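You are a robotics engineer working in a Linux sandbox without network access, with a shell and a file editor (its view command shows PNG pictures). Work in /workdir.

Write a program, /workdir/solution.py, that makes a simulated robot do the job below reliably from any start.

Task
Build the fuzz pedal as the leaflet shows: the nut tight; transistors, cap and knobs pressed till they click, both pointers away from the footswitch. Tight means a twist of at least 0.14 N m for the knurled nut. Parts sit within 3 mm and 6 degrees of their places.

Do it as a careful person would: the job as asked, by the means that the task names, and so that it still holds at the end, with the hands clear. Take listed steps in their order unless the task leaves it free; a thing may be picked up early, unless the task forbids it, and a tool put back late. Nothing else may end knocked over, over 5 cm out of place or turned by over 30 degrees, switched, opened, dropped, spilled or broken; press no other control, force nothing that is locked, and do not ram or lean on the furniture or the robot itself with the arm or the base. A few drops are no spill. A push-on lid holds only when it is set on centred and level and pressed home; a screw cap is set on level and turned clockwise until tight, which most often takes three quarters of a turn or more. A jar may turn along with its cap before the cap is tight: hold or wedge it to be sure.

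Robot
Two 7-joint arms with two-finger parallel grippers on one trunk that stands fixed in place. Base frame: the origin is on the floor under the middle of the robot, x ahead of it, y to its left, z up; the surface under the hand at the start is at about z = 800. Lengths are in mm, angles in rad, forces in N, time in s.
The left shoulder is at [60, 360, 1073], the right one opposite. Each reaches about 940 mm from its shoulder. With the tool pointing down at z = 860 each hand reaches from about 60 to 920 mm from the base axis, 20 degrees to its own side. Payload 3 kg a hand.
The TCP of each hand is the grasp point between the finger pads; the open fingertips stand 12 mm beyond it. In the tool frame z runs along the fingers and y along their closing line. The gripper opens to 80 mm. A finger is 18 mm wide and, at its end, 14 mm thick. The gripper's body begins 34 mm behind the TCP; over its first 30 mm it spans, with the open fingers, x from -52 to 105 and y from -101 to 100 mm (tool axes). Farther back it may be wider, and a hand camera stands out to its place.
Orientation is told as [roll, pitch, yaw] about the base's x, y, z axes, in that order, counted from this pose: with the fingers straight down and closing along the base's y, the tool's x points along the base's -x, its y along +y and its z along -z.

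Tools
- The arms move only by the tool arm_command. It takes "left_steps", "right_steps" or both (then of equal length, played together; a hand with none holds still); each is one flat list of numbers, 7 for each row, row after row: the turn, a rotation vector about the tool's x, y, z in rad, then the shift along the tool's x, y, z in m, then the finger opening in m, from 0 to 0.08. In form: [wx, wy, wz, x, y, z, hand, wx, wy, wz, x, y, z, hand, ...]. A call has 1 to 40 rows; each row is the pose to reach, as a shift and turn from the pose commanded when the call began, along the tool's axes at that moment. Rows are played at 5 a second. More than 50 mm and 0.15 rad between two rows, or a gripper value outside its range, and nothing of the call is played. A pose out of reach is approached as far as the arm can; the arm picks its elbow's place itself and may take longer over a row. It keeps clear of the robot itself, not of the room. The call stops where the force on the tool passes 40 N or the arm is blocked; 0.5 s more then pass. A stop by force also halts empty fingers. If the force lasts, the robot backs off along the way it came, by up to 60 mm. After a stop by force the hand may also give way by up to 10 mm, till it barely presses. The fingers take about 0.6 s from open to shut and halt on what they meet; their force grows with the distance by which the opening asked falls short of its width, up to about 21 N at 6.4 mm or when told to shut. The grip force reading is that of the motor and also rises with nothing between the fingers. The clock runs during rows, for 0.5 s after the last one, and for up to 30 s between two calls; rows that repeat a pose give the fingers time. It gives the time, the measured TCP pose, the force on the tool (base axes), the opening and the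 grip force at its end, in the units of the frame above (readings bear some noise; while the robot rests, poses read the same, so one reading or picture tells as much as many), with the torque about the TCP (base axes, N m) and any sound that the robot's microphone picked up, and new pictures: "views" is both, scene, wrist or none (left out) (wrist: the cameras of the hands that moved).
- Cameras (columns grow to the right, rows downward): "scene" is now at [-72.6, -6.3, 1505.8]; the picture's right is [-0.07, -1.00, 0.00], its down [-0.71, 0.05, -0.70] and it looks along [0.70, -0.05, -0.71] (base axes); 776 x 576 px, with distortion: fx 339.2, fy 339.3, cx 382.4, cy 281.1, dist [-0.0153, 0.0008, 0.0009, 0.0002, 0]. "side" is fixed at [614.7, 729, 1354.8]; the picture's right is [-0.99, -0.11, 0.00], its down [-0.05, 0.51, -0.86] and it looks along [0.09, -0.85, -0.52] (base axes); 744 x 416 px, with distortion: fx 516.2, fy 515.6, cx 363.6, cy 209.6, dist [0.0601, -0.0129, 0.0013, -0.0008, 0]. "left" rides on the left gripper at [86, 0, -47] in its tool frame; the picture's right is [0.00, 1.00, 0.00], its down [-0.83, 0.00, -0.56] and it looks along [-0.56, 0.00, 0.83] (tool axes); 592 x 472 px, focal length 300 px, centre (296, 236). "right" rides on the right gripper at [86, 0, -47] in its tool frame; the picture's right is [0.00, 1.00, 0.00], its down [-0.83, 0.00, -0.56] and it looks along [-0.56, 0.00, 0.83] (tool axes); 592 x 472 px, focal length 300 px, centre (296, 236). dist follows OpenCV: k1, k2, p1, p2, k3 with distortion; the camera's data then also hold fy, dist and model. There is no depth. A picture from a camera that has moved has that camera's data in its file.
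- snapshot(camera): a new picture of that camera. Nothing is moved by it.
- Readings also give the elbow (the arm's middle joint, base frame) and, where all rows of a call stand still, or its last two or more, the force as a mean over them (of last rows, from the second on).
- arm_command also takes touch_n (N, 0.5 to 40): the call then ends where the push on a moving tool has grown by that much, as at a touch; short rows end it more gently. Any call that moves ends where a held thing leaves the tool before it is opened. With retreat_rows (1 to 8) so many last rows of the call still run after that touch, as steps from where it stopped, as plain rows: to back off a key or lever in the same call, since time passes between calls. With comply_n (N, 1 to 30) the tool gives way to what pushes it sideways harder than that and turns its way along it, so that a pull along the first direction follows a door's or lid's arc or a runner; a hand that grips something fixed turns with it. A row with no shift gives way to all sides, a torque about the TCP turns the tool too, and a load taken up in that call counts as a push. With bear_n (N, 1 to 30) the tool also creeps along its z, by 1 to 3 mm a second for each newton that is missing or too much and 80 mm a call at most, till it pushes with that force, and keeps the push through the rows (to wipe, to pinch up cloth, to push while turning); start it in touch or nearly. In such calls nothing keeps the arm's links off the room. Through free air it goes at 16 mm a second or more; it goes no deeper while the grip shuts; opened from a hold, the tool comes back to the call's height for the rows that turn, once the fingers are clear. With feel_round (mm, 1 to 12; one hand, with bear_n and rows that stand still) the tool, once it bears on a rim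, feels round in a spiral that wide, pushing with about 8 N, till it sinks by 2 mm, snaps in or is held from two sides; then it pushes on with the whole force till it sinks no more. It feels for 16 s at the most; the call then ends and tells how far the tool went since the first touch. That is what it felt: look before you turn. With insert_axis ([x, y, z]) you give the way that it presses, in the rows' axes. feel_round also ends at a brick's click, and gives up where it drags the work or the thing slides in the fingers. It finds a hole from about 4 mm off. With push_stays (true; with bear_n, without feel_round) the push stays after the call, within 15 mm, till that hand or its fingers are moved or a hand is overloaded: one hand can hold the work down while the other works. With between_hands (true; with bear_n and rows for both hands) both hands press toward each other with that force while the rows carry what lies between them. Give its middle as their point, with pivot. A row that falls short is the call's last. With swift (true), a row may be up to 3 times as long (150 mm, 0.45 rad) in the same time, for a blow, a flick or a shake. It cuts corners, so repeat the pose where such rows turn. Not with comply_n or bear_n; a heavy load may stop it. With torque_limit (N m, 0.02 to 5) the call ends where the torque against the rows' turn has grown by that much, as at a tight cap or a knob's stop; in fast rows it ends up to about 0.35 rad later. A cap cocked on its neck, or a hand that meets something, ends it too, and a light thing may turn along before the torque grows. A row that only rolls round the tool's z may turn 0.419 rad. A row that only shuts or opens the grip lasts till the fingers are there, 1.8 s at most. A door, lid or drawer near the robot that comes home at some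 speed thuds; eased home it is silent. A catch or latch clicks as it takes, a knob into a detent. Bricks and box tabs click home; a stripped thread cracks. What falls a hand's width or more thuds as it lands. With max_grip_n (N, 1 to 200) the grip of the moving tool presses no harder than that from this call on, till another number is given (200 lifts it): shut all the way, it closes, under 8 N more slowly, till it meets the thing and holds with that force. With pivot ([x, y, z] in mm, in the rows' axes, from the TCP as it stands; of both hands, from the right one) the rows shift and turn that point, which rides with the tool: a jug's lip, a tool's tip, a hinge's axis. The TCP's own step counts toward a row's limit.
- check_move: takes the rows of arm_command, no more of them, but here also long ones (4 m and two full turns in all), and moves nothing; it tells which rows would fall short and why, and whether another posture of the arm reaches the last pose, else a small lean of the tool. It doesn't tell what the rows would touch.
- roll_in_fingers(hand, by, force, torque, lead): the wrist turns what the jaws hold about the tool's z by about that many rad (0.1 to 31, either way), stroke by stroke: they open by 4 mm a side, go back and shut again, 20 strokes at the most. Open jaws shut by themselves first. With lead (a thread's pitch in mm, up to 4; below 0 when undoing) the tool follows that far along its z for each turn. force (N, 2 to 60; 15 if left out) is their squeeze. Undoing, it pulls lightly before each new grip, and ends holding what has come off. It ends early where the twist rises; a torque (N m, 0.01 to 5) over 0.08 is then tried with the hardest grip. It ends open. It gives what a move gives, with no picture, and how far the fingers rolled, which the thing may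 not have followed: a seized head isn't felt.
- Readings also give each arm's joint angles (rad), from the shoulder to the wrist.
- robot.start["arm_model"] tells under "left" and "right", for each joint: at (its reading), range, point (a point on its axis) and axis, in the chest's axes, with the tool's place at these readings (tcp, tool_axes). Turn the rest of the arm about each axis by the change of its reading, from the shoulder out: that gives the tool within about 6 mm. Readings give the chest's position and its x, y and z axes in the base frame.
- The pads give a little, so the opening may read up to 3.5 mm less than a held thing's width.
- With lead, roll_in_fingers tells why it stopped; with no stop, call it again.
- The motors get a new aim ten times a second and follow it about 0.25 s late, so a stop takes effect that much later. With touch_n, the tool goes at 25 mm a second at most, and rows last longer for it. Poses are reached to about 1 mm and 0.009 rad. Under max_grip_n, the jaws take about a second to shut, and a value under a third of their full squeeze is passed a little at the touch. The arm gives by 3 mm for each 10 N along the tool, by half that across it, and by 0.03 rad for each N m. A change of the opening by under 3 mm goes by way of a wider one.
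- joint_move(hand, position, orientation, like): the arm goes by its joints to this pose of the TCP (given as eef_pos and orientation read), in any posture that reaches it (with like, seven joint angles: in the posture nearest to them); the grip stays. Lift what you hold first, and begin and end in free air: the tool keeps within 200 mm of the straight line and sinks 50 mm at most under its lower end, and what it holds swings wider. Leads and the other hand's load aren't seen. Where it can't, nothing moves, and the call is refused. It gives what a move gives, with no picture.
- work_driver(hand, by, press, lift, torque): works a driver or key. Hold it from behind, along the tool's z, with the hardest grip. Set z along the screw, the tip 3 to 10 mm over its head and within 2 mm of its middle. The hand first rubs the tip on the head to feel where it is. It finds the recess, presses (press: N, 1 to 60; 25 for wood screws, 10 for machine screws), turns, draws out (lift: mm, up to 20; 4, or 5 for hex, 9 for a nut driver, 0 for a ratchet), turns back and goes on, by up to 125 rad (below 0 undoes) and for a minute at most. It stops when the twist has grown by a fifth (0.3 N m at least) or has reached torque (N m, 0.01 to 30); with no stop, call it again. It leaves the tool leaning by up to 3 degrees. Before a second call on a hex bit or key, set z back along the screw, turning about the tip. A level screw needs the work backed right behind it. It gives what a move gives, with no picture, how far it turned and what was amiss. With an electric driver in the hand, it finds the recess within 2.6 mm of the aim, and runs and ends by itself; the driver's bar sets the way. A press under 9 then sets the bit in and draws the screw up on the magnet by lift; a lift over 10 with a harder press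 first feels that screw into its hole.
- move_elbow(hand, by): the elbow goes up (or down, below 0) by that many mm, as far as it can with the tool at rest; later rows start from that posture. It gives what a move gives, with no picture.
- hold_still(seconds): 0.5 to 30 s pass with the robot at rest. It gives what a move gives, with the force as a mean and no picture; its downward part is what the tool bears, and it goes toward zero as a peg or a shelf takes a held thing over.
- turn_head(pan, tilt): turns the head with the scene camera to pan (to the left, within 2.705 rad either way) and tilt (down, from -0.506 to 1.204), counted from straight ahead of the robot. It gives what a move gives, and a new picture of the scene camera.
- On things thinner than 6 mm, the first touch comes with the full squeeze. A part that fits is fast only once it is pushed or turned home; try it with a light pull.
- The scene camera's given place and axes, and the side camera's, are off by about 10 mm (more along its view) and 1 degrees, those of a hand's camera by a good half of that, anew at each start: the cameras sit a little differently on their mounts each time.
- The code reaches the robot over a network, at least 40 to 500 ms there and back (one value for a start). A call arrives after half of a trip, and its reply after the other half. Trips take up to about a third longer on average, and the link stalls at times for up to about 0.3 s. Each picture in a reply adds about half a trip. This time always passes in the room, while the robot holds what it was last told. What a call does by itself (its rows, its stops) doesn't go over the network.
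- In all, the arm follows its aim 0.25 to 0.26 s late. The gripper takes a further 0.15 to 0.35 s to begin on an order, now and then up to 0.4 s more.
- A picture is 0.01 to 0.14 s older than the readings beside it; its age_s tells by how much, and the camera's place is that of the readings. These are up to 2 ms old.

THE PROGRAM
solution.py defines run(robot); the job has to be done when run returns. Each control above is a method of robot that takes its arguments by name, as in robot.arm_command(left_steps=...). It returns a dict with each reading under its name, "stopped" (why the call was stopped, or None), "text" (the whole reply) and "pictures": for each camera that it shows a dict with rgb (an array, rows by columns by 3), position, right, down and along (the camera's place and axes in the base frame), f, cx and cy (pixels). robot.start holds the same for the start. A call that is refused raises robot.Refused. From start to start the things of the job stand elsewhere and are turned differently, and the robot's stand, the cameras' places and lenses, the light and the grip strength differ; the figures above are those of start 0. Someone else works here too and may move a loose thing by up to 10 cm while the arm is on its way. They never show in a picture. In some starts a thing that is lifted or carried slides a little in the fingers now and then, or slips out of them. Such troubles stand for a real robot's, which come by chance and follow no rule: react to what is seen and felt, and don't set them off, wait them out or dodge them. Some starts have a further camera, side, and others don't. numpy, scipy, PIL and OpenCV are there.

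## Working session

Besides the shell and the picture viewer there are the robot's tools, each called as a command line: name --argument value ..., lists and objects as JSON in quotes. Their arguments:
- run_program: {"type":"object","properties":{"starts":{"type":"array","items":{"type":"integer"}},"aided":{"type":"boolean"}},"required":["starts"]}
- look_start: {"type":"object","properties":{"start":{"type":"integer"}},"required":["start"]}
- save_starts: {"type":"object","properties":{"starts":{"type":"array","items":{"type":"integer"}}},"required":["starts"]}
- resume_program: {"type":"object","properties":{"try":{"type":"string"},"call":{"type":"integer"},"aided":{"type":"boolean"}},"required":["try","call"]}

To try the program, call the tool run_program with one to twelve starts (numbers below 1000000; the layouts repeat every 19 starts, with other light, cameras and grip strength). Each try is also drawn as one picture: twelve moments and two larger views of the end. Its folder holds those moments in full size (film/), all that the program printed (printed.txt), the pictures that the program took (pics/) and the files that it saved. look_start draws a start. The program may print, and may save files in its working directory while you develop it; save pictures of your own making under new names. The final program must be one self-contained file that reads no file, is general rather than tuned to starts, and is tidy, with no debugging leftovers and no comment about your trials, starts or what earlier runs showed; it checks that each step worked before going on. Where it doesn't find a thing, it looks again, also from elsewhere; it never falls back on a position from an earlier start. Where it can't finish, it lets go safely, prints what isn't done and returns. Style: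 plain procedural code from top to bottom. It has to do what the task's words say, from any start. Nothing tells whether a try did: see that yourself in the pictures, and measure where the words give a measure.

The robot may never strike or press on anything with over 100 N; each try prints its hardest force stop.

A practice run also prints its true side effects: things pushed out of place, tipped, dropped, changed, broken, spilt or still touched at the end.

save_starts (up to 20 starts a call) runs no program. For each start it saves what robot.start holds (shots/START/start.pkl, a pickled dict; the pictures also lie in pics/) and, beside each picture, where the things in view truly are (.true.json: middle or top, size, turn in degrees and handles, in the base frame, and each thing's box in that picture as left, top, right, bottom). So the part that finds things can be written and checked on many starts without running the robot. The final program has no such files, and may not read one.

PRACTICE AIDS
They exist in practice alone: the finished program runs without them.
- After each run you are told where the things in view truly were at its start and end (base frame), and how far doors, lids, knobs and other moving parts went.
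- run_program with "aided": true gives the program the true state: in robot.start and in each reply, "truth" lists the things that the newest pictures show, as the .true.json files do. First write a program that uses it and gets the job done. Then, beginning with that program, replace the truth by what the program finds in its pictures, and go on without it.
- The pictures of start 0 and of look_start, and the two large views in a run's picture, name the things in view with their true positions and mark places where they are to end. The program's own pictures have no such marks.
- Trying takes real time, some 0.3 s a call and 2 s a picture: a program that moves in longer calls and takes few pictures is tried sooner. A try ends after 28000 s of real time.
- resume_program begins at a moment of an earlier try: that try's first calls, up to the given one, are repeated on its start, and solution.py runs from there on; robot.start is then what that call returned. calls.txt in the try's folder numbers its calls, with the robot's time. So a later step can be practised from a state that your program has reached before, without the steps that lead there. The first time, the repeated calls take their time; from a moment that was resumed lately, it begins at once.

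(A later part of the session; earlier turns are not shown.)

```bash
cd /workdir; wc -l src/*.py; cat src/0*.py 2>/dev/null; cat src/10_arm.py src/20_space.py
```

```text
  238 src/10_arm.py
  186 src/20_space.py
  172 src/30_survey.py
   96 src/40_models.py
  144 src/50_fit.py
  206 src/60_find.py
  169 src/65_track.py
  151 src/70_grasp.py
  246 src/80_handle.py
  137 src/90_main.py
 1745 total
"""Builds the fuzz pedal of the leaflet. Lengths are in mm, poses are 4 x 4 matrices in the base frame."""
import itertools

import cv2
import numpy as np
from scipy import ndimage
from scipy.optimize import least_squares
from scipy.spatial import ConvexHull
from scipy.spatial.transform import Rotation

HANDS = ('left', 'right')
SIDE = {'left': 1.0, 'right': -1.0}
UP = np.array([0.0, 0.0, 1.0])
TABLE_Z = 800.0
MAT_Z = 812.0

state = {}


# ---------------------------------------------------------------- geometry

def unit(v):
    return v / np.maximum(np.linalg.norm(v, axis=-1, keepdims=True), 1e-9)


def pose_of(position=(0, 0, 0), turn=(0, 0, 0)):
    """Pose from a position and a rotation vector; either may be a list of them."""
    position, turn = np.broadcast_arrays(np.asarray(position, float), np.asarray(turn, float))
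    pose = np.tile(np.eye(4), position.shape[:-1] + (1, 1))
    pose[..., :3, :3] = Rotation.from_rotvec(turn.reshape(-1, 3).copy()).as_matrix().reshape(position.shape + (3,))
    pose[..., :3, 3] = position
    return pose


def spin(angle):
    return pose_of(turn=np.multiply.outer(angle, UP))


def pitch(angle):
    return pose_of(turn=np.multiply.outer(angle, [0.0, 1.0, 0.0]))


def raised(pose, height):
    return pose_of(np.multiply.outer(height, UP)) @ pose


def inverse(pose):
    return np.linalg.inv(pose)


def apply(pose, points):
    return np.asarray(points, float) @ np.swapaxes(pose[..., :3, :3], -1, -2) + pose[..., None, :3, 3]


def turn_of(pose):
    return Rotation.from_matrix(pose[..., :3, :3]).as_rotvec()


def heading(vector):
    return np.arctan2(vector[..., 1], vector[..., 0])


def angle_between(a, b):
    return np.arccos(np.clip(np.sum(unit(a) * unit(b), -1), -1, 1))


def twist(a, b, axis):
    """The angle from a to b about an axis that is square to both."""
    return np.arctan2(np.sum(np.cross(a, b) * axis, -1), np.sum(a * b, -1))


def wrapped(angle):
    return (angle + np.pi) % (2 * np.pi) - np.pi


def box_points(xs, ys, zs, step):
    """Points on the faces of a box."""
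    axes = [np.linspace(a, b, int(np.ceil(abs(b - a) / step)) + 1) for a, b in (xs, ys, zs)]
    points = np.stack(np.meshgrid(*axes), -1).reshape(-1, 3)
    return points[((points == points.min(0)) | (points == points.max(0))).any(1)]


def ring_points(radius, z, count):
    angles = np.arange(count) * 2 * np.pi / count
    return np.c_[radius * np.cos(angles), radius * np.sin(angles), np.full(count, z)]


# ---------------------------------------------------------------- the arms

DOWN = pitch(np.pi)
CAMERA_TILT = 0.5973
CAMERA_MOUNT = pose_of((86, 0, -47)) @ pitch(-CAMERA_TILT) @ spin(np.pi / 2)
UPPER_ARM, LOWER_ARM, WRIST_OFFSET, HAND_LENGTH = 326.6, 392.8, 88.0, 207.0
ELBOW_OFFSETS = (0.2554, 0.2116)
MIDDLE_ROLL = -0.785
TIP = 12.5


def take_reading(reply):
    """Keeps the readings, counts the clicks, and follows what the hands hold."""
    state['reading'].update(reply)
    state['clicks'] += sum(line.count('snap') for line in reply['text'].split('\n') if line.startswith('heard:'))
    for line in reply['text'].split('\n'): line.startswith('heard:') and log('  ', line)  #DBG
    for hand, (name, load) in list(state['held'].items()):
        state['parts'][name] = tool_pose(hand) @ load
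        if width(hand) < 1.2 or 'left the tool' in (reply.get('stopped') or ''):
            log('  DROP', name, middle_of(name).round(), round(width(hand), 1))  #DBG
            del state['held'][hand]
            lose(name)
    return reply


def lose(name):
    state['last seen'][name] = middle_of(name)
    del state['parts'][name]


def tool_pose(hand):
    reading = state['reading']
    turn = Rotation.from_euler('xyz', reading[hand + '_orientation']).as_rotvec()
    return pose_of(reading[hand + '_eef_pos'], turn) @ DOWN


def joints(hand):
    return np.array(state['reading'][hand + '_joint angles'], float)


def width(hand):
    return state['reading'][hand + '_gripper_width']


def other_hand(hand):
    return HANDS[hand == 'left']


def forward(hand, angles):
    """Tool poses, joint axes and joint points for rows of joint angles."""
    arm = state['arms'][hand]
    moved = np.tile(state['chest'], (len(angles), 1, 1))
    axes, points = [], []
    for i in range(7):
        axis, point = unit(np.array(arm['axis'][i])), np.array(arm['point'][i])
        axes.append(moved[:, :3, :3] @ axis)
        points.append(apply(moved, [point])[:, 0])
        turned = pose_of(point, np.outer(angles[:, i] - arm['at'][i], axis))
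        moved = moved @ turned @ pose_of(-point)
    tool = pose_of(arm['tcp'], Rotation.from_matrix(np.transpose(arm['tool_axes'])).as_rotvec())
    return moved @ tool, np.stack(axes, 1), np.stack(points, 1)


def shoulder(hand):
    return apply(state['chest'], state['arms'][hand]['point'])[1]


def solve_joints(hand, poses):
    """Joint angles for tool poses with the elbow up, and by how much each is out of reach (mm, or rad / 100)."""
    along = poses[:, :3, 2]
    forearm = flange = poses[:, :3, 3] - HAND_LENGTH * along - shoulder(hand)
    for _ in range(12):
        pivot = unit(np.cross(forearm, along))
        wrist = flange - WRIST_OFFSET * np.cross(along, pivot)
        reach = np.linalg.norm(wrist, axis=1)
        bend = np.arccos(np.clip((reach ** 2 - UPPER_ARM ** 2 - LOWER_ARM ** 2) / (2 * UPPER_ARM * LOWER_ARM), -1, 1))
        lean = angle_between(wrist, UP) - np.arctan2(LOWER_ARM * np.sin(bend), UPPER_ARM + LOWER_ARM * np.cos(bend))
        level = unit(wrist * [1, 1, 0])
        slope = (lean + bend + ELBOW_OFFSETS[1])[:, None]
        forearm = level * np.sin(slope) + UP * np.cos(slope)
    swing, turn, roll = SIDE[hand] * np.array([-heading(wrist), twist(np.cross(UP, level), pivot, -forearm),
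                                               twist(np.cross(along, pivot), -poses[:, :3, 0], -along)])
    angles = np.c_[swing, lean - ELBOW_OFFSETS[0], 0 * lean, bend + sum(ELBOW_OFFSETS), turn,
                   angle_between(forearm, along), MIDDLE_ROLL + wrapped(roll - MIDDLE_ROLL)]
    low, high = np.transpose(state['arms'][hand]['range'])
    beyond = np.c_[low + 0.15 - angles, angles + 0.15 - high, 0.25 + 0.2 * np.abs(turn) - angles[:, 5]].max(1)
    return angles, np.maximum(100 * beyond, reach + 1.5 - UPPER_ARM - LOWER_ARM)


def line(start, goal, step=45.0, turn_step=0.13):
    """Poses along the straight line from start (left out) to goal."""
    shift, turn = goal[:3, 3] - start[:3, 3], turn_of(goal @ inverse(start))
    count = int(max(1, np.ceil(np.linalg.norm(shift) / step), np.ceil(np.linalg.norm(turn) / turn_step)))
    share = np.arange(1, count + 1)[:, None] / count
    return list(pose_of(start[:3, 3] + share * shift, share * turn) @ pose_of(turn=turn_of(start)))


def follow(robot, hand, poses, opening=None, **options):
    """Plays the poses as rows. Returns why the arm stopped early, or None."""
    if opening is not None:
        state['opening'][hand] = float(np.clip(opening, 0, 80))
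    origin = tool_pose(hand)
    for first in range(0, len(poses), 40):
        batch = np.array(poses[first:first + 40])
        steps = inverse(origin) @ batch
        rows = np.c_[turn_of(steps), steps[:, :3, 3] / 1000, np.full(len(steps), state['opening'][hand] / 1000)]
        reply = take_reading(robot.arm_command(**{hand + '_steps': rows.ravel().tolist()}, **options))
        if 'limit' in (reply['stopped'] or '') or 'block' in (reply['stopped'] or ''): log('  HARD', hand, reply['stopped'][8:150], tool_pose(hand)[:3, 3].round(), reply[hand + '_ft_force'], width(hand))  #DBG
        if reply['stopped']:
            return reply['stopped']
        origin = batch[-1]
    return None


def move(robot, hand, goal, step=45.0, opening=None, **options):
    return follow(robot, hand, line(tool_pose(hand), goal, step), opening, **options)


def set_opening(robot, hand, opening, **options):
    follow(robot, hand, [tool_pose(hand)], opening, **options)


def miss(hand, goal):
    """How far the tool is from a pose, with a turn counted at 50 mm from the TCP."""
    offset = inverse(goal) @ tool_pose(hand)
    return np.linalg.norm(offset[:3, 3]) + 50 * np.linalg.norm(turn_of(offset))


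def approach(robot, hand, goal, gaps, step, force, way=-UP, point=(0, 0, 0)):
    """Comes up to a pose along one way, halting at these gaps to average out the arm's play at one point of the tool.

    The last stretch is gone in short steps. Returns why it stopped early, or None."""
    stopped = move(robot, hand, pose_of(-gaps[0] * way) @ goal, 4, touch_n=max(force, 4))
    for count, gap in enumerate(gaps[1:], 2):
        error = apply(goal, [point])[0] - apply(tool_pose(hand), [point])[0]
        shift = (error @ way - gap) * way + (error - (error @ way) * way) / count
        options = {'step': step, 'touch_n': force} if count == len(gaps) else {'step': 4, 'touch_n': max(force, 4)}
        stopped = stopped or move(robot, hand, pose_of(shift) @ tool_pose(hand), **options)
    return stopped


def start_state(robot):
    start = robot.start
    chest = pose_of(start['chest position'], Rotation.from_matrix(np.transpose(start['chest axes'])).as_rotvec())
    state.clear()
    state.update(arms=start['arm_model'], chest=chest, reading={}, clicks=0, random=np.random.default_rng(0),
                 parts={}, held={}, fitted=['base'], fastened=[], askew=[], doubts=[],
                 clutter=np.zeros(MAP_SIZE, np.float32), tint={hand: MAT_TINT for hand in HANDS},
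                 opening={hand: 80.0 for hand in HANDS}, correction={hand: np.eye(4) for hand in HANDS})
    state['last seen'] = {}
    take_reading(start)


# ---------------------------------------------------------------- free space

MAP_CORNER = np.array([250.0, -750.0])
MAP_SIZE = (900, 1500)
HIGH_Z = 1080.0
TALL_Z = 875.0
CARRYING_Z = 885.0
PARKED = {hand: pose_of((340, 440 * SIDE[hand], 1150)) @ DOWN for hand in HANDS}
FINGER_POINTS = np.vstack([box_points((-9, 9), (1, 14.5), (-4.5, TIP), 4.5)]
                          + [box_points((-10.5, 10.5), (7, outer), (z, z), 5.5) for outer, z in ((17, -8), (20, -14), (23, -21), (26, -28))])
BODY_POINTS = np.vstack([
    box_points((-18, 18), (-104, 104), (-34, -34), 9), box_points((-19, 19), (-104, 104), (-60, -47), 13),
    box_points((-23, 23), (-104, 104), (-110, -75), 23), box_points((-52, -27), (-18, 18), (-81, -44), 9),
    box_points((75, 110), (-14, 14), (-82, -48), 10), box_points((30, 75), (-14, 14), (-100, -80), 15),
    box_points((-25, 25), (45, 95), (-160, -115), 25)] + [ring_points(48, z, 16) for z in (-110, -140, -170, -200)])
SWAYS = pose_of(turn=[(0, 0, 0), (0.3, 0, 0), (-0.3, 0, 0), (0, 0, 0.7), (0, 0, -0.7)])
FOREARM = ((0, 0), (0, 70), (0.15, 65), (0.3, 50), (0.45, 25), (0.6, 0), (0.8, 0))
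BALL_POINTS = np.vstack([ring_points(1, 0, 16), ring_points(0.8, -0.6, 12), ring_points(0.4, -0.92, 6)])


def disc(radius):
    return cv2.getStructuringElement(cv2.MORPH_ELLIPSE, (2 * radius + 1, 2 * radius + 1))


def cells(points):
    return tuple(np.clip((points[..., k] - (MAP_CORNER[k] - 0.5)).astype(np.int32), 0, MAP_SIZE[k] - 1) for k in (0, 1))


def set_heights(heights):
    """Keeps two maps of what stands on the bench: a tight one, and one with a wide margin."""
    heights = heights.astype(np.float32)
    state['heights'] = np.array([cv2.dilate(heights, disc(2)), cv2.dilate(heights, disc(9)) + 3])


def room_under(points):
    """The least free height under each set of points, by the tight map and by the wide one."""
    rows, columns = cells(points)
    index = rows * MAP_SIZE[1] + columns
    return np.array([(points[..., 2] - heights.take(index)).min(-1) for heights in state['heights']])


def finger_points(opening):
    finger = FINGER_POINTS + np.multiply.outer(opening, [[0, 0.5, 0]])
    return np.concatenate([finger, finger * [1, -1, 1]], -2)


def hand_room(poses):
    """Free height under the gripper at any opening, with the wide margin; below zero it would touch."""
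    return room_under(apply(poses, np.vstack([BODY_POINTS, *finger_points([0, 40, 80])])))[1]


def arm_room(hand, angles):
    """Free height under the wrist and forearm for rows of joint angles."""
    _, axes, points = forward(hand, angles)
    wrist, elbow = points[:, 5], points[:, 3]
    middles = np.stack([points[:, 6], (wrist + points[:, 6]) / 2]
                       + [wrist + share * (elbow - wrist) + bulge * axes[:, 5] for share, bulge in FOREARM], 1)
    return room_under((middles[:, :, None] + 60 * BALL_POINTS).reshape(len(angles), -1, 3))[1]


def load_room(hand, poses):
    """Free height under what the hand holds."""
    if hand not in state['held']:
        return np.full(len(poses), np.inf)
    name, load = state['held'][hand]
    return room_under(apply(poses @ load, shape_of(name)['edges'][::4, 0]))[1]


def usable(hand, poses):
    """Whether the arm reaches each pose with ease and with room to spare."""
    angles, beyond = solve_joints(hand, poses)
    return (beyond < -3) & (arm_room(hand, angles) > 0) & (hand_room(poses) > 12)


def raise_elbow(robot, hand):
    """Brings the arm back to the posture with the elbow up, on which all checks of its room rest."""
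    postures = np.array([joints(hand), solve_joints(hand, tool_pose(hand)[None])[0][0]])
    elbow, wanted = forward(hand, postures)[2][:, 3]
    if np.linalg.norm(wanted - elbow) > 60 and wanted[2] > elbow[2] + 5:
        before = tool_pose(hand), joints(hand), state['reading']['time_s']  #DBG
        take_reading(robot.move_elbow(hand=hand, by=float(wanted[2] - elbow[2] + 20)))
        log('   elbow', hand, (wanted - elbow).round(), (wanted - forward(hand, joints(hand)[None])[2][0, 3]).round(), round(miss(hand, before[0]), 1), round(state['reading']['time_s'] - before[2], 1), before[1][:3], joints(hand)[:3])  #DBG


def travel(robot, hand, goal, opening=None):
    """Goes up, over everything in the way, and down to the goal. Tells whether the hand got there with all it held."""
    other, holding = other_hand(hand), hand in state['held']
    if goal is not PARKED[hand] and other not in state['held'] and miss(other, PARKED[other]) > 40:
        travel(robot, other, PARKED[other])
    here = tool_pose(hand)
    lowest = max(min(here[2, 3], goal[2, 3]), CARRYING_Z * (miss(hand, goal) > 70))
    routes = []
    for level in np.arange(lowest, max(lowest, here[2, 3], goal[2, 3], HIGH_Z + 90) + 1, 20.0):
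        ends = np.array([raised(pose, max(level - pose[2, 3], 0)) for pose in (here, goal)])
        angles = solve_joints(hand, ends)[0]
        angles[0, 6] = joints(hand)[6] + wrapped(angles[0, 6] - joints(hand)[6])
        between = np.linspace(angles[0], angles[1], int(np.abs(angles[1] - angles[0]).sum() / 0.04) + 2)
        poses = forward(hand, between)[0]
        room = np.min([hand_room(poses) - 15, load_room(hand, poses) - 15, arm_room(hand, between)])
        routes.append((room, ends, poses))
        if room > 0:
            break
    _, (first, last), poses = max(routes, key=lambda route: route[0])
    rows = [first]
    for pose, after in zip(poses[1:-1], list(poses[2:-1]) + [last]):
        if len(line(rows[-1], after)) > 1:
            rows += line(rows[-1], pose)
    rows += line(rows[-1], last)
    stopped = first[2, 3] > here[2, 3] + 1 and move(robot, hand, first)
    stopped = stopped or follow(robot, hand, line(tool_pose(hand), first)[:-1] + rows[1:] + [last], opening)
    if not stopped:
        raise_elbow(robot, hand)
    for _ in range(2):
        if not stopped and miss(hand, goal) > 3:
            stopped = move(robot, hand, goal, 30)
    if stopped or miss(hand, goal) > 3: log('  travel', hand, stopped, round(miss(hand, goal), 1), goal[:3, 3].round(), tool_pose(hand)[:3, 3].round(), joints(hand).round(2), solve_joints(hand, goal[None])[0][0].round(2))  #DBG
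    return miss(hand, goal) < 4 and holding == (hand in state['held'])


def viewing_pose(target, distance, yaw, slant):
    """Tool poses whose camera looks at the target along the heading yaw, slant away from straight down."""
    camera = pose_of(target) @ spin(yaw) @ pitch(-np.asarray(slant)) @ DOWN @ spin(np.pi / 2)
    return camera @ pose_of(np.multiply.outer(distance, -UP)) @ inverse(CAMERA_MOUNT)


def photo(robot, hand):
    picture = take_reading(robot.snapshot(camera=hand))['pictures'][hand]
    axes = Rotation.from_matrix(np.c_[picture['right'], picture['down'], picture['along']])
    lens = np.array([[picture['f'], 0, picture['cx'] - 0.5], [0, picture['f'], picture['cy'] - 0.5], [0, 0, 1]])
    fingers = [tool_pose(each) @ spin(turn) @ pose_of((0, width(each) / 2, 0)) for each in HANDS for turn in (0, np.pi)]
    return {'rgb': np.ascontiguousarray(picture['rgb']), 'hand': hand, 'lens': lens, 'opening': width(hand),
            'given': pose_of(picture['position'], axes.as_rotvec()), 'fingers': fingers}


def stereo_pair(robot, hand, middles, distances):
    """Two pictures taken side by side, from the first of these viewpoints that the arm can use."""
    poses = np.array([middles @ pose_of(np.outer(np.minimum(distances, 240) * share, (0, 1, 0))) for share in (-0.11, 0.11)])
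    for first in range(0, len(middles), 60):
        good = usable(hand, poses[:, first:first + 60].reshape(-1, 4, 4)).reshape(2, -1).all(0)
        if good.any():
            chosen = first + np.argmax(good)
            pair = [dict(photo(robot, hand), nearest=0.55 * min(distances[chosen], 245))
                    for pose in poses[:, chosen] if travel(robot, hand, pose, 80)]
            return [pair] if len(pair) == 2 else []
    return []


def overview(robot):
    """Stereo pairs of the bench from above all that may stand on it."""
    set_heights(np.full(MAP_SIZE, HIGH_Z - 12))
    for hand in HANDS:
        here = tool_pose(hand)
        move(robot, hand, raised(here, max(HIGH_Z + 50 - here[2, 3], 1)))
    yaws, slants = np.array(list(itertools.product((0, -0.3, 0.3, -0.6, 0.6, -1, 1), (0, 0.15, 0.3)))).T
    pairs = []
    for hand in HANDS:
        for y, yaw, slant in ((260, 0.7, 0.55), (40, -1.0, 0.3), (120, -2.6, 0.05)):
            distances = (HIGH_Z + 130 - MAT_Z) / np.cos(slant + slants)
            middles = viewing_pose((700, SIDE[hand] * y, MAT_Z), distances, SIDE[hand] * yaw + yaws, slant + slants)
            pairs += stereo_pair(robot, hand, middles, distances)
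    return pairs


def look(robot, target, distance, name=None):
    """Two stereo pairs of a point from different sides, with as little as possible in the line of sight."""
    yaws, slants, distances, sway = np.array(list(itertools.product(
        np.arange(20) * np.pi / 10, (0.15, 0.4, 0.62, 0.85), distance * np.array([1, 1.2, 1.5, 2]), range(len(SWAYS))))).T
    middles = viewing_pose(target, distances, yaws, slants) @ CAMERA_MOUNT @ SWAYS[sway.astype(int)] @ inverse(CAMERA_MOUNT)
    rays = unit((middles @ CAMERA_MOUNT)[:, :3, 3] - target)
    sight = target + ring_points(6, 0, 4)[:, None] + rays[:, None, None] * np.arange(4.0, distance, 4)[:, None]
    update_heights(without=name)
    hidden = (sight[..., 2] < state['heights'][0][cells(sight)]).any(2).mean(1)
    update_heights()
    cost = 2 * hidden + 2 * distances / distance + np.abs(slants - 0.55) + 0.25 * (sway > 0)
    pairs = []
    for hand in sorted(HANDS, key=lambda hand: -SIDE[hand] * target[1]):
        for _ in range(2 - len(pairs)):
            order = np.argsort(cost + 0.08 * np.linalg.norm(turn_of(middles @ inverse(tool_pose(hand))), axis=1))
            taken = stereo_pair(robot, hand, middles[order], distances[order])
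            for first, second in taken:
                used = (first['given'][:3, 3] + second['given'][:3, 3]) / 2 - target
                cost = cost + 2 * np.maximum(0.9 - angle_between(rays, used), 0)
            pairs += taken
    return pairs
```

```bash
cd /workdir; cat src/30_survey.py src/40_models.py
```

```text
# ---------------------------------------------------------------- cameras and the bench

def camera(view):
    return view['given'] @ state['correction'][view['hand']]


def project(view, points):
    local = apply(inverse(camera(view)), points)
    return (local / np.maximum(local[..., 2:], 1.0) @ view['lens'].T)[..., :2]


def open_pixels(view):
    """Mask of the pixels that the hand's own fingers leave free."""
    mask = np.full(view['rgb'].shape[:2], 255, np.uint8)
    half = view['opening'] / 2
    boxes = (((-9, 9), (half, half + 15), (-5.5, TIP)), ((-11, 11), (half + 6, half + 28), (-45, -4.5)))
    for box, mirror in itertools.product(boxes, (1, -1)):
        corners = apply(view['given'] @ inverse(CAMERA_MOUNT), box_points(*box, 99) * [1, mirror, 1])
        cv2.fillConvexPoly(mask, cv2.convexHull(project(view, corners).round().astype(np.int32)), 0)
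    return cv2.erode(mask, disc(2), borderValue=0)


def flatten(view, image, plane, size, step):
    """The image as it lies on a plane: rows run along the plane's x, columns along its y."""
    local = inverse(camera(view)) @ plane
    warp = view['lens'] @ np.c_[local[:3, 1] * step, local[:3, 0] * step, local[:3, 3]]
    return cv2.warpPerspective(image, warp, size[::-1], flags=cv2.WARP_INVERSE_MAP | cv2.INTER_LINEAR)


def calibrate(views):
    """Finds how each camera sits on its mount, from features that several pictures share."""
    plane, step = pose_of((450, -480, MAT_Z)), 0.9
    sift = cv2.SIFT_create(nfeatures=900, contrastThreshold=0.02)
    for view in views:
        if 'features' not in view:
            grey = flatten(view, cv2.cvtColor(view['rgb'], cv2.COLOR_RGB2GRAY), plane, (680, 1070), step)
            mask = cv2.erode(flatten(view, open_pixels(view), plane, (680, 1070), step), disc(8))
            spots, words = sift.detectAndCompute(grey, mask)
            places = apply(plane, np.reshape([(s.pt[1] - 0.25, s.pt[0] - 0.25, 0) for s in spots], (-1, 3)) * step)
            view['features'] = places, unit(apply(inverse(camera(view)), places)), words
    matches = []
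    for (i, first), (j, second) in itertools.combinations(enumerate(views), 2):
        (places, rays, words), (places2, rays2, words2) = first['features'], second['features']
        if min(len(places), len(places2)) > 10:
            matches += [(i, j, *rays[a.queryIdx], *rays2[a.trainIdx]) for a, b in cv2.BFMatcher().knnMatch(words, words2, k=2)
                        if a.distance < 0.7 * b.distance and np.linalg.norm(places[a.queryIdx] - places2[a.trainIdx]) < 60]
    matches = np.reshape(matches, (-1, 8))
    i, j = matches[:, :2].astype(int).T
    given = np.array([view['given'] for view in views])
    which = [HANDS.index(view['hand']) for view in views]

    def corrections(x):
        return pose_of(x.reshape(2, 6)[:, :3], x.reshape(2, 6)[:, 3:] / 500)

    def residuals(x):
        cameras = given @ corrections(x)[which]
        a = (cameras[i, :3, :3] @ matches[:, 2:5, None])[..., 0]
        b = (cameras[j, :3, :3] @ matches[:, 5:8, None])[..., 0]
        base = cameras[j, :3, 3] - cameras[i, :3, 3]
        scale = np.sqrt(np.sum(np.cross(base, a) ** 2 + np.cross(base, b) ** 2, 1)) + 1e-6
        return np.r_[300 * np.sum(np.cross(a, b) * base, 1) / scale, 0.03 * x]

    x = np.zeros(12)
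    for spread in (4, 1, 0.3):
        x = least_squares(residuals, x, loss='cauchy', f_scale=spread, max_nfev=15).x
    state['correction'] = dict(zip(HANDS, corrections(x)))


def depth_points(pair):
    """Points on the surfaces that both pictures of a stereo pair show."""
    first, second = (camera(view) for view in pair)
    across = second[:3, 3] - first[:3, 3]
    baseline = np.linalg.norm(across)
    down = unit(np.cross(first[:3, 2], across))
    axes = pose_of(first[:3, 3], Rotation.from_matrix(np.c_[across / baseline, down, np.cross(across / baseline, down)]).as_rotvec())
    lens, (rows, columns), reach = pair[0]['lens'], pair[0]['rgb'].shape[:2], 128
    images, masks = [], []
    for view in pair:
        warp = view['lens'] @ camera(view)[:3, :3].T @ axes[:3, :3] @ inverse(lens) @ [[1, 0, -reach], [0, 1, 0], [0, 0, 1]]
        flags = cv2.WARP_INVERSE_MAP | cv2.INTER_LINEAR
        image = np.log(cv2.GaussianBlur(view['rgb'].astype(np.float32), (0, 0), 0.7) + 12)
        images.append(cv2.warpPerspective(np.clip((image - 2.5) * 82, 0, 255).astype(np.uint8), warp, (columns + reach, rows), flags=flags))
        masks.append(cv2.warpPerspective(cv2.erode(open_pixels(view), disc(5)), warp, (columns + reach, rows), flags=flags) > 250)
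    matcher = cv2.StereoSGBM_create(0, reach, 5, P1=600, P2=4000, disp12MaxDiff=1, uniquenessRatio=12, speckleWindowSize=120,
                                    speckleRange=1, mode=cv2.STEREO_SGBM_MODE_HH)
    shift = matcher.compute(*images) / 16
    v, u = np.nonzero((shift > 4) & masks[0])
    seen = masks[1][v, np.maximum(u - shift[v, u].astype(int), 0)]
    v, u = v[seen], u[seen]
    rays = np.c_[u - reach, v, np.ones(len(u))] @ inverse(lens).T
    return apply(axes, rays * (lens[0, 0] * baseline / shift[v, u])[:, None])


def sensed_layer(pair):
    """Height map of one stereo pair in cells of 2 mm, a little low where it is unsure; 0 where it shows nothing."""
    if 'layer' not in pair[0]:
        points, eye = depth_points(pair), camera(pair[0])[:3, 3]
        distance = np.linalg.norm(points - eye, axis=1)
        layer = np.zeros(np.floor_divide(MAP_SIZE, 2), np.float32)
        lowered = np.where(distance > pair[0]['nearest'], points[:, 2] - (distance / 190) ** 2, 0)
        np.maximum.at(layer, tuple(index // 2 for index in cells(points)), lowered)
        pair[0]['layer'] = cv2.morphologyEx(layer, cv2.MORPH_CLOSE, disc(1))
    return pair[0]['layer']


def modelled_heights(names):
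    heights = np.full(MAP_SIZE, TABLE_Z, np.float32)
    for name in names:
        model, pose = shape_of(name), state['parts'][name]
        rows, columns = cells(apply(pose, model['corners']))
        index = np.mgrid[rows.min():rows.max() + 1, columns.min():columns.max() + 1].reshape(2, -1)
        starts = np.c_[index.T + MAP_CORNER, np.full(index.shape[1], TABLE_Z + 200)]
        tops = TABLE_Z + 200 * (1 - first_hit(model, pose, starts, starts - 200 * UP))
        heights[tuple(index)] = np.maximum(heights[tuple(index)], tops)
    return heights


def update_heights(without=None):
    """Renews the map from the clutter and the known parts that no hand holds."""
    names = set(state['parts']) - {without} - {name for name, _ in state['held'].values()}
    state['support'] = modelled_heights(names)
    set_heights(np.maximum(state['support'], state['clutter']))


def bare_ground(views, places):
    """Which places on the ground show the colour of the bare mat or bench in at least two pictures."""
    votes = np.zeros(places.shape[:2])
    for view in views:
        pixels = project(view, places)
        near = (sample(open_pixels(view), pixels)[..., 0] > 250) & (np.linalg.norm(places - camera(view)[:3, 3], axis=2) < 380)
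        colours = sample(view['rgb'], pixels)[near]
        votes[near] += likeness(colours, view['hand'], 'wood') + likeness(colours, view['hand'], 'teal') * (places[near, 2] > TABLE_Z) > 0.6
    return votes >= 2


def complete_tall_things(heights):
    """Tall things beside the mat show only in part: they are taken to go on outward, and to rise further behind."""
    middle = cells(middle_of('mat'))[1] // 2
    for side in (heights[:, middle + 131:], heights[:, middle - 131::-1]):
        side[:] = np.maximum(side, np.maximum.accumulate(np.where(side > TALL_Z, side, 0), 1))
        rising = cv2.dilate(np.uint8(side > TALL_Z + 65), np.ones((40, 1), np.uint8), anchor=(0, 39))
        side[rising > 0] = np.maximum(side[rising > 0], HIGH_Z - 10)


def note_clutter(pairs, around=None):
    """Maps what the stereo pairs show besides the known parts, everywhere or around one point.

    A height counts where two pairs agree or one shows a broad patch, unless the bare ground is seen there."""
    ranked = np.sort([sensed_layer(pair) for pair in pairs], 0)
    broad = cv2.morphologyEx(ranked[-1], cv2.MORPH_OPEN, disc(5))
    heights = cv2.medianBlur(np.maximum(ranked[-2], np.where(broad > TALL_Z, broad, 0)), 3)
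    heights[[0, -1]] = heights[:, [0, -1]] = 0
    closed = cv2.morphologyEx(heights, cv2.MORPH_CLOSE, disc(12))
    heights = np.where((closed > TALL_Z) & (heights == 0), closed, heights)
    if around is None:
        complete_tall_things(heights)
    places = np.dstack([2 * np.moveaxis(np.indices(heights.shape), 0, 2) + MAP_CORNER + 0.5, heights])
    places[..., 2] = ground_under(places)
    known = state['clutter'][::2, ::2]
    renewed = (heights > 0) & ((known < TALL_Z) | (heights > known))
    if around is not None:
        renewed &= np.linalg.norm(places[..., :2] - around[:2], axis=2) < 60
    heights = np.where(renewed, heights, known)
    low = heights < np.where(places[..., 2] > TABLE_Z, TALL_Z, TABLE_Z + 25)
    modelled = cv2.dilate(modelled_heights(set(state['parts']) - {'mat'}), disc(4))[::2, ::2]
    heights[(low & bare_ground(sum(pairs, []), places)) | (heights < places[..., 2] + 3.5)] = 0
    heights[(modelled > TABLE_Z) & (heights < TALL_Z + 10)] = 0
    heights = np.where(low, cv2.morphologyEx(heights, cv2.MORPH_OPEN, disc(1)), heights)
    state['clutter'] = np.kron(heights, np.ones((2, 2), np.float32))
    update_heights()


# ---------------------------------------------------------------- shapes of the kit

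def lathe(colour, profile, x=0.0, y=0.0):
    """A round convex solid from (diameter, height) pairs."""
    return colour, np.vstack([ring_points(diameter / 2, z, 24) for diameter, z in profile]) + [x, y, 0]


def drum(colour, diameter, bottom, top, x=0.0, y=0.0):
    return lathe(colour, ((diameter, bottom), (diameter, top)), x, y)


def block(colour, xs, ys, zs):
    return colour, np.array(list(itertools.product(xs, ys, zs)), float)


def shape(solids, spacing):
    """Bounding planes, edge pieces and surface points of a set of convex solids."""
    planes, edges, skin, colours = [], [], [], []
    random = np.random.default_rng(0)
    for colour, corners in solids:
        hull = ConvexHull(corners)
        normals = hull.equations[:, :3]
        planes.append(np.unique(hull.equations.round(5), axis=0))
        for face, k in itertools.product(range(len(normals)), range(3)):
            other = hull.neighbors[face, k]
            if other > face and normals[face] @ normals[other] < 0.9999:
                a, b = corners[np.delete(hull.simplices[face], k)]
                count = int(np.linalg.norm(b - a) / spacing) + 1
                edges += [(a + (b - a) * (i + 0.5) / count, (b - a) / count, normals[face], normals[other]) for i in range(count)]
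        triangles = corners[hull.simplices]
        areas = np.cumsum(np.linalg.norm(np.cross(*np.swapaxes(triangles[:, 1:] - triangles[:, :1], 0, 1)), axis=1) / 2)
        for face in np.searchsorted(areas, np.arange(spacing ** 2, areas[-1], 2 * spacing ** 2)):
            skin.append((random.dirichlet((1, 1, 1)) @ triangles[face], normals[face]))
            colours.append(colour)
    corners = np.vstack([corners for _, corners in solids])
    return {'solids': solids, 'planes': np.vstack(planes), 'firsts': np.cumsum([0] + [len(p) for p in planes[:-1]]),
            'edges': np.array(edges), 'skin': np.array(skin), 'colours': np.array(colours), 'spacing': spacing,
            'corners': corners, 'middle': (corners.min(0) + corners.max(0)) / 2, 'size': np.ptp(corners, axis=0)}


def knob_solids(colour, pointer):
    return [drum(colour, 22.6, 0, 2.8), lathe(colour, ((20.4, 1), (19.2, 16.3))),
            block(pointer, (1, 11), (-0.8, 0.8), (16.7, 16.9)), drum('black', 6.4, -0.08, 0.5)]


SWITCH_X, CRADLE_X, BOARD_X = -60.0, -28.0, 32.5
SOCKET_X, POT_X, PAIR_Y = -15.5, 21.5, (14.4, -14.4)
SHAPES = {
    'mat': shape([block('wood', (-100, 100), (-260, 260), (-12, 0)), block('teal', (-89, 89), (-249, 249), (-1, 0.08))], 12),
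    'base': shape([block('steel', (-78, 78), (-30, 30), (6.6, 7.2)), block('black', (-60, 60), (-12, 12), (0, 7)),
                   block('blue', (-68.8, -51.2), (-8.8, 8.8), (7, 38.3)),
                   drum('steel', 12, 37, 52, SWITCH_X), lathe('steel', ((6, 51), (6, 65), (2.7, 68)), SWITCH_X),
                   block('black', (-41.2, -13.3), (-24.3, 24.3), (7, 7.7))]
                  + [block('black', (x - 1.2, x + 1.2), (-20, 20), (7, 13)) for x in (-43.7, -12.3)]
                  + [drum('brass', 7.8, 7, 13.2, x, y) for x, y in ((2, 0), (35, 0), (58, 17), (58, -17))]
                  + [lathe('brass', ((4, 13), (4, 19.7), (1.5, 21.5)), x) for x in (2, 35)], 3.0),
    'board': shape([block('green', (-37.6, 37.6), (-24.1, 24.1), (0, 1))]
                   + [drum('black', 5.3, 0.5, 1.08, x) for x in (-30.6, 2.5)]
                   + [solid for y in PAIR_Y for solid in (
                       drum('cream', 12.3, 0.5, 8, SOCKET_X, y), drum('black', 4.9, 7, 8.08, SOCKET_X, y),
                       drum('steel', 16.7, 0.5, 12.7, POT_X, y), drum('brass', 7, 12, 15, POT_X, y),
                       lathe('steel', ((6.1, 14), (6.1, 36.5), (2.5, 40)), POT_X, y))], 2.5),
    'cover': shape([block('orange', (-77, 77), (-29, 29), (0, 33.7)), drum('black', 13.1, 33, 33.78, SWITCH_X)]
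                   + [drum('black', 7.6, 33, 33.78, BOARD_X + POT_X, y) for y in PAIR_Y], 3.5),
    'battery': shape([block('black', (-23.8, 21.3), (-12.7, 12.7), (0, 15.6)), block('yellow', (8, 21.4), (-12.8, 12.8), (15.5, 15.9))]
                     + [block('steel', (21, 24.5), (y - 3, y + 3), (6, 11)) for y in (-6.4, 6.4)], 2.0),
    'transistor': shape([lathe('brass', ((2.5, 0), (4.2, 1), (4.2, 6))), drum('steel', 11.2, 5.6, 6.2), drum('steel', 9.2, 6, 16)], 1.0),
    'nut': shape([drum('brass', 22.2, 0, 9.6), drum('black', 12.5, -0.08, 9.68)], 1.5),
    'cap': shape([lathe('grey', ((22.1, 0), (22.1, 9.2), (19.8, 11.1), (8, 12.7))), drum('black', 6.4, -0.08, 1)], 1.5),
    'cream knob': shape(knob_solids('cream', 'black'), 1.5),
    'blue knob': shape(knob_solids('blue', 'cream'), 1.5)}


def first_hit(model, pose, starts, ends):
    """The share of each line from start to end at which it enters the model; 1 where it doesn't."""
    planes = (model['planes'] @ inverse(pose)).astype(np.float32)
    start, end = (np.asarray(points, np.float32) @ planes[:, :3].T + (planes[:, 3] + 0.03) for points in (starts, ends))
    entering = start - end > 1e-4
    crossing = start / np.where(entering, start - end, np.minimum(start - end, -1e-4))
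    enters = np.maximum.reduceat(np.where(entering, crossing, 0), model['firsts'], 1)
    leaves = np.minimum.reduceat(np.where(entering, 1, crossing), model['firsts'], 1)
    return np.where(enters < leaves, enters, 1).min(1)


def shape_of(name):
    return SHAPES[name.rstrip(' 12')]


def middle_of(name, pose=None):
    return apply(state['parts'][name] if pose is None else pose, [shape_of(name)['middle']])[..., 0, :]


def tilt_of(pose):
    return angle_between(pose[..., :3, 2], UP)
```

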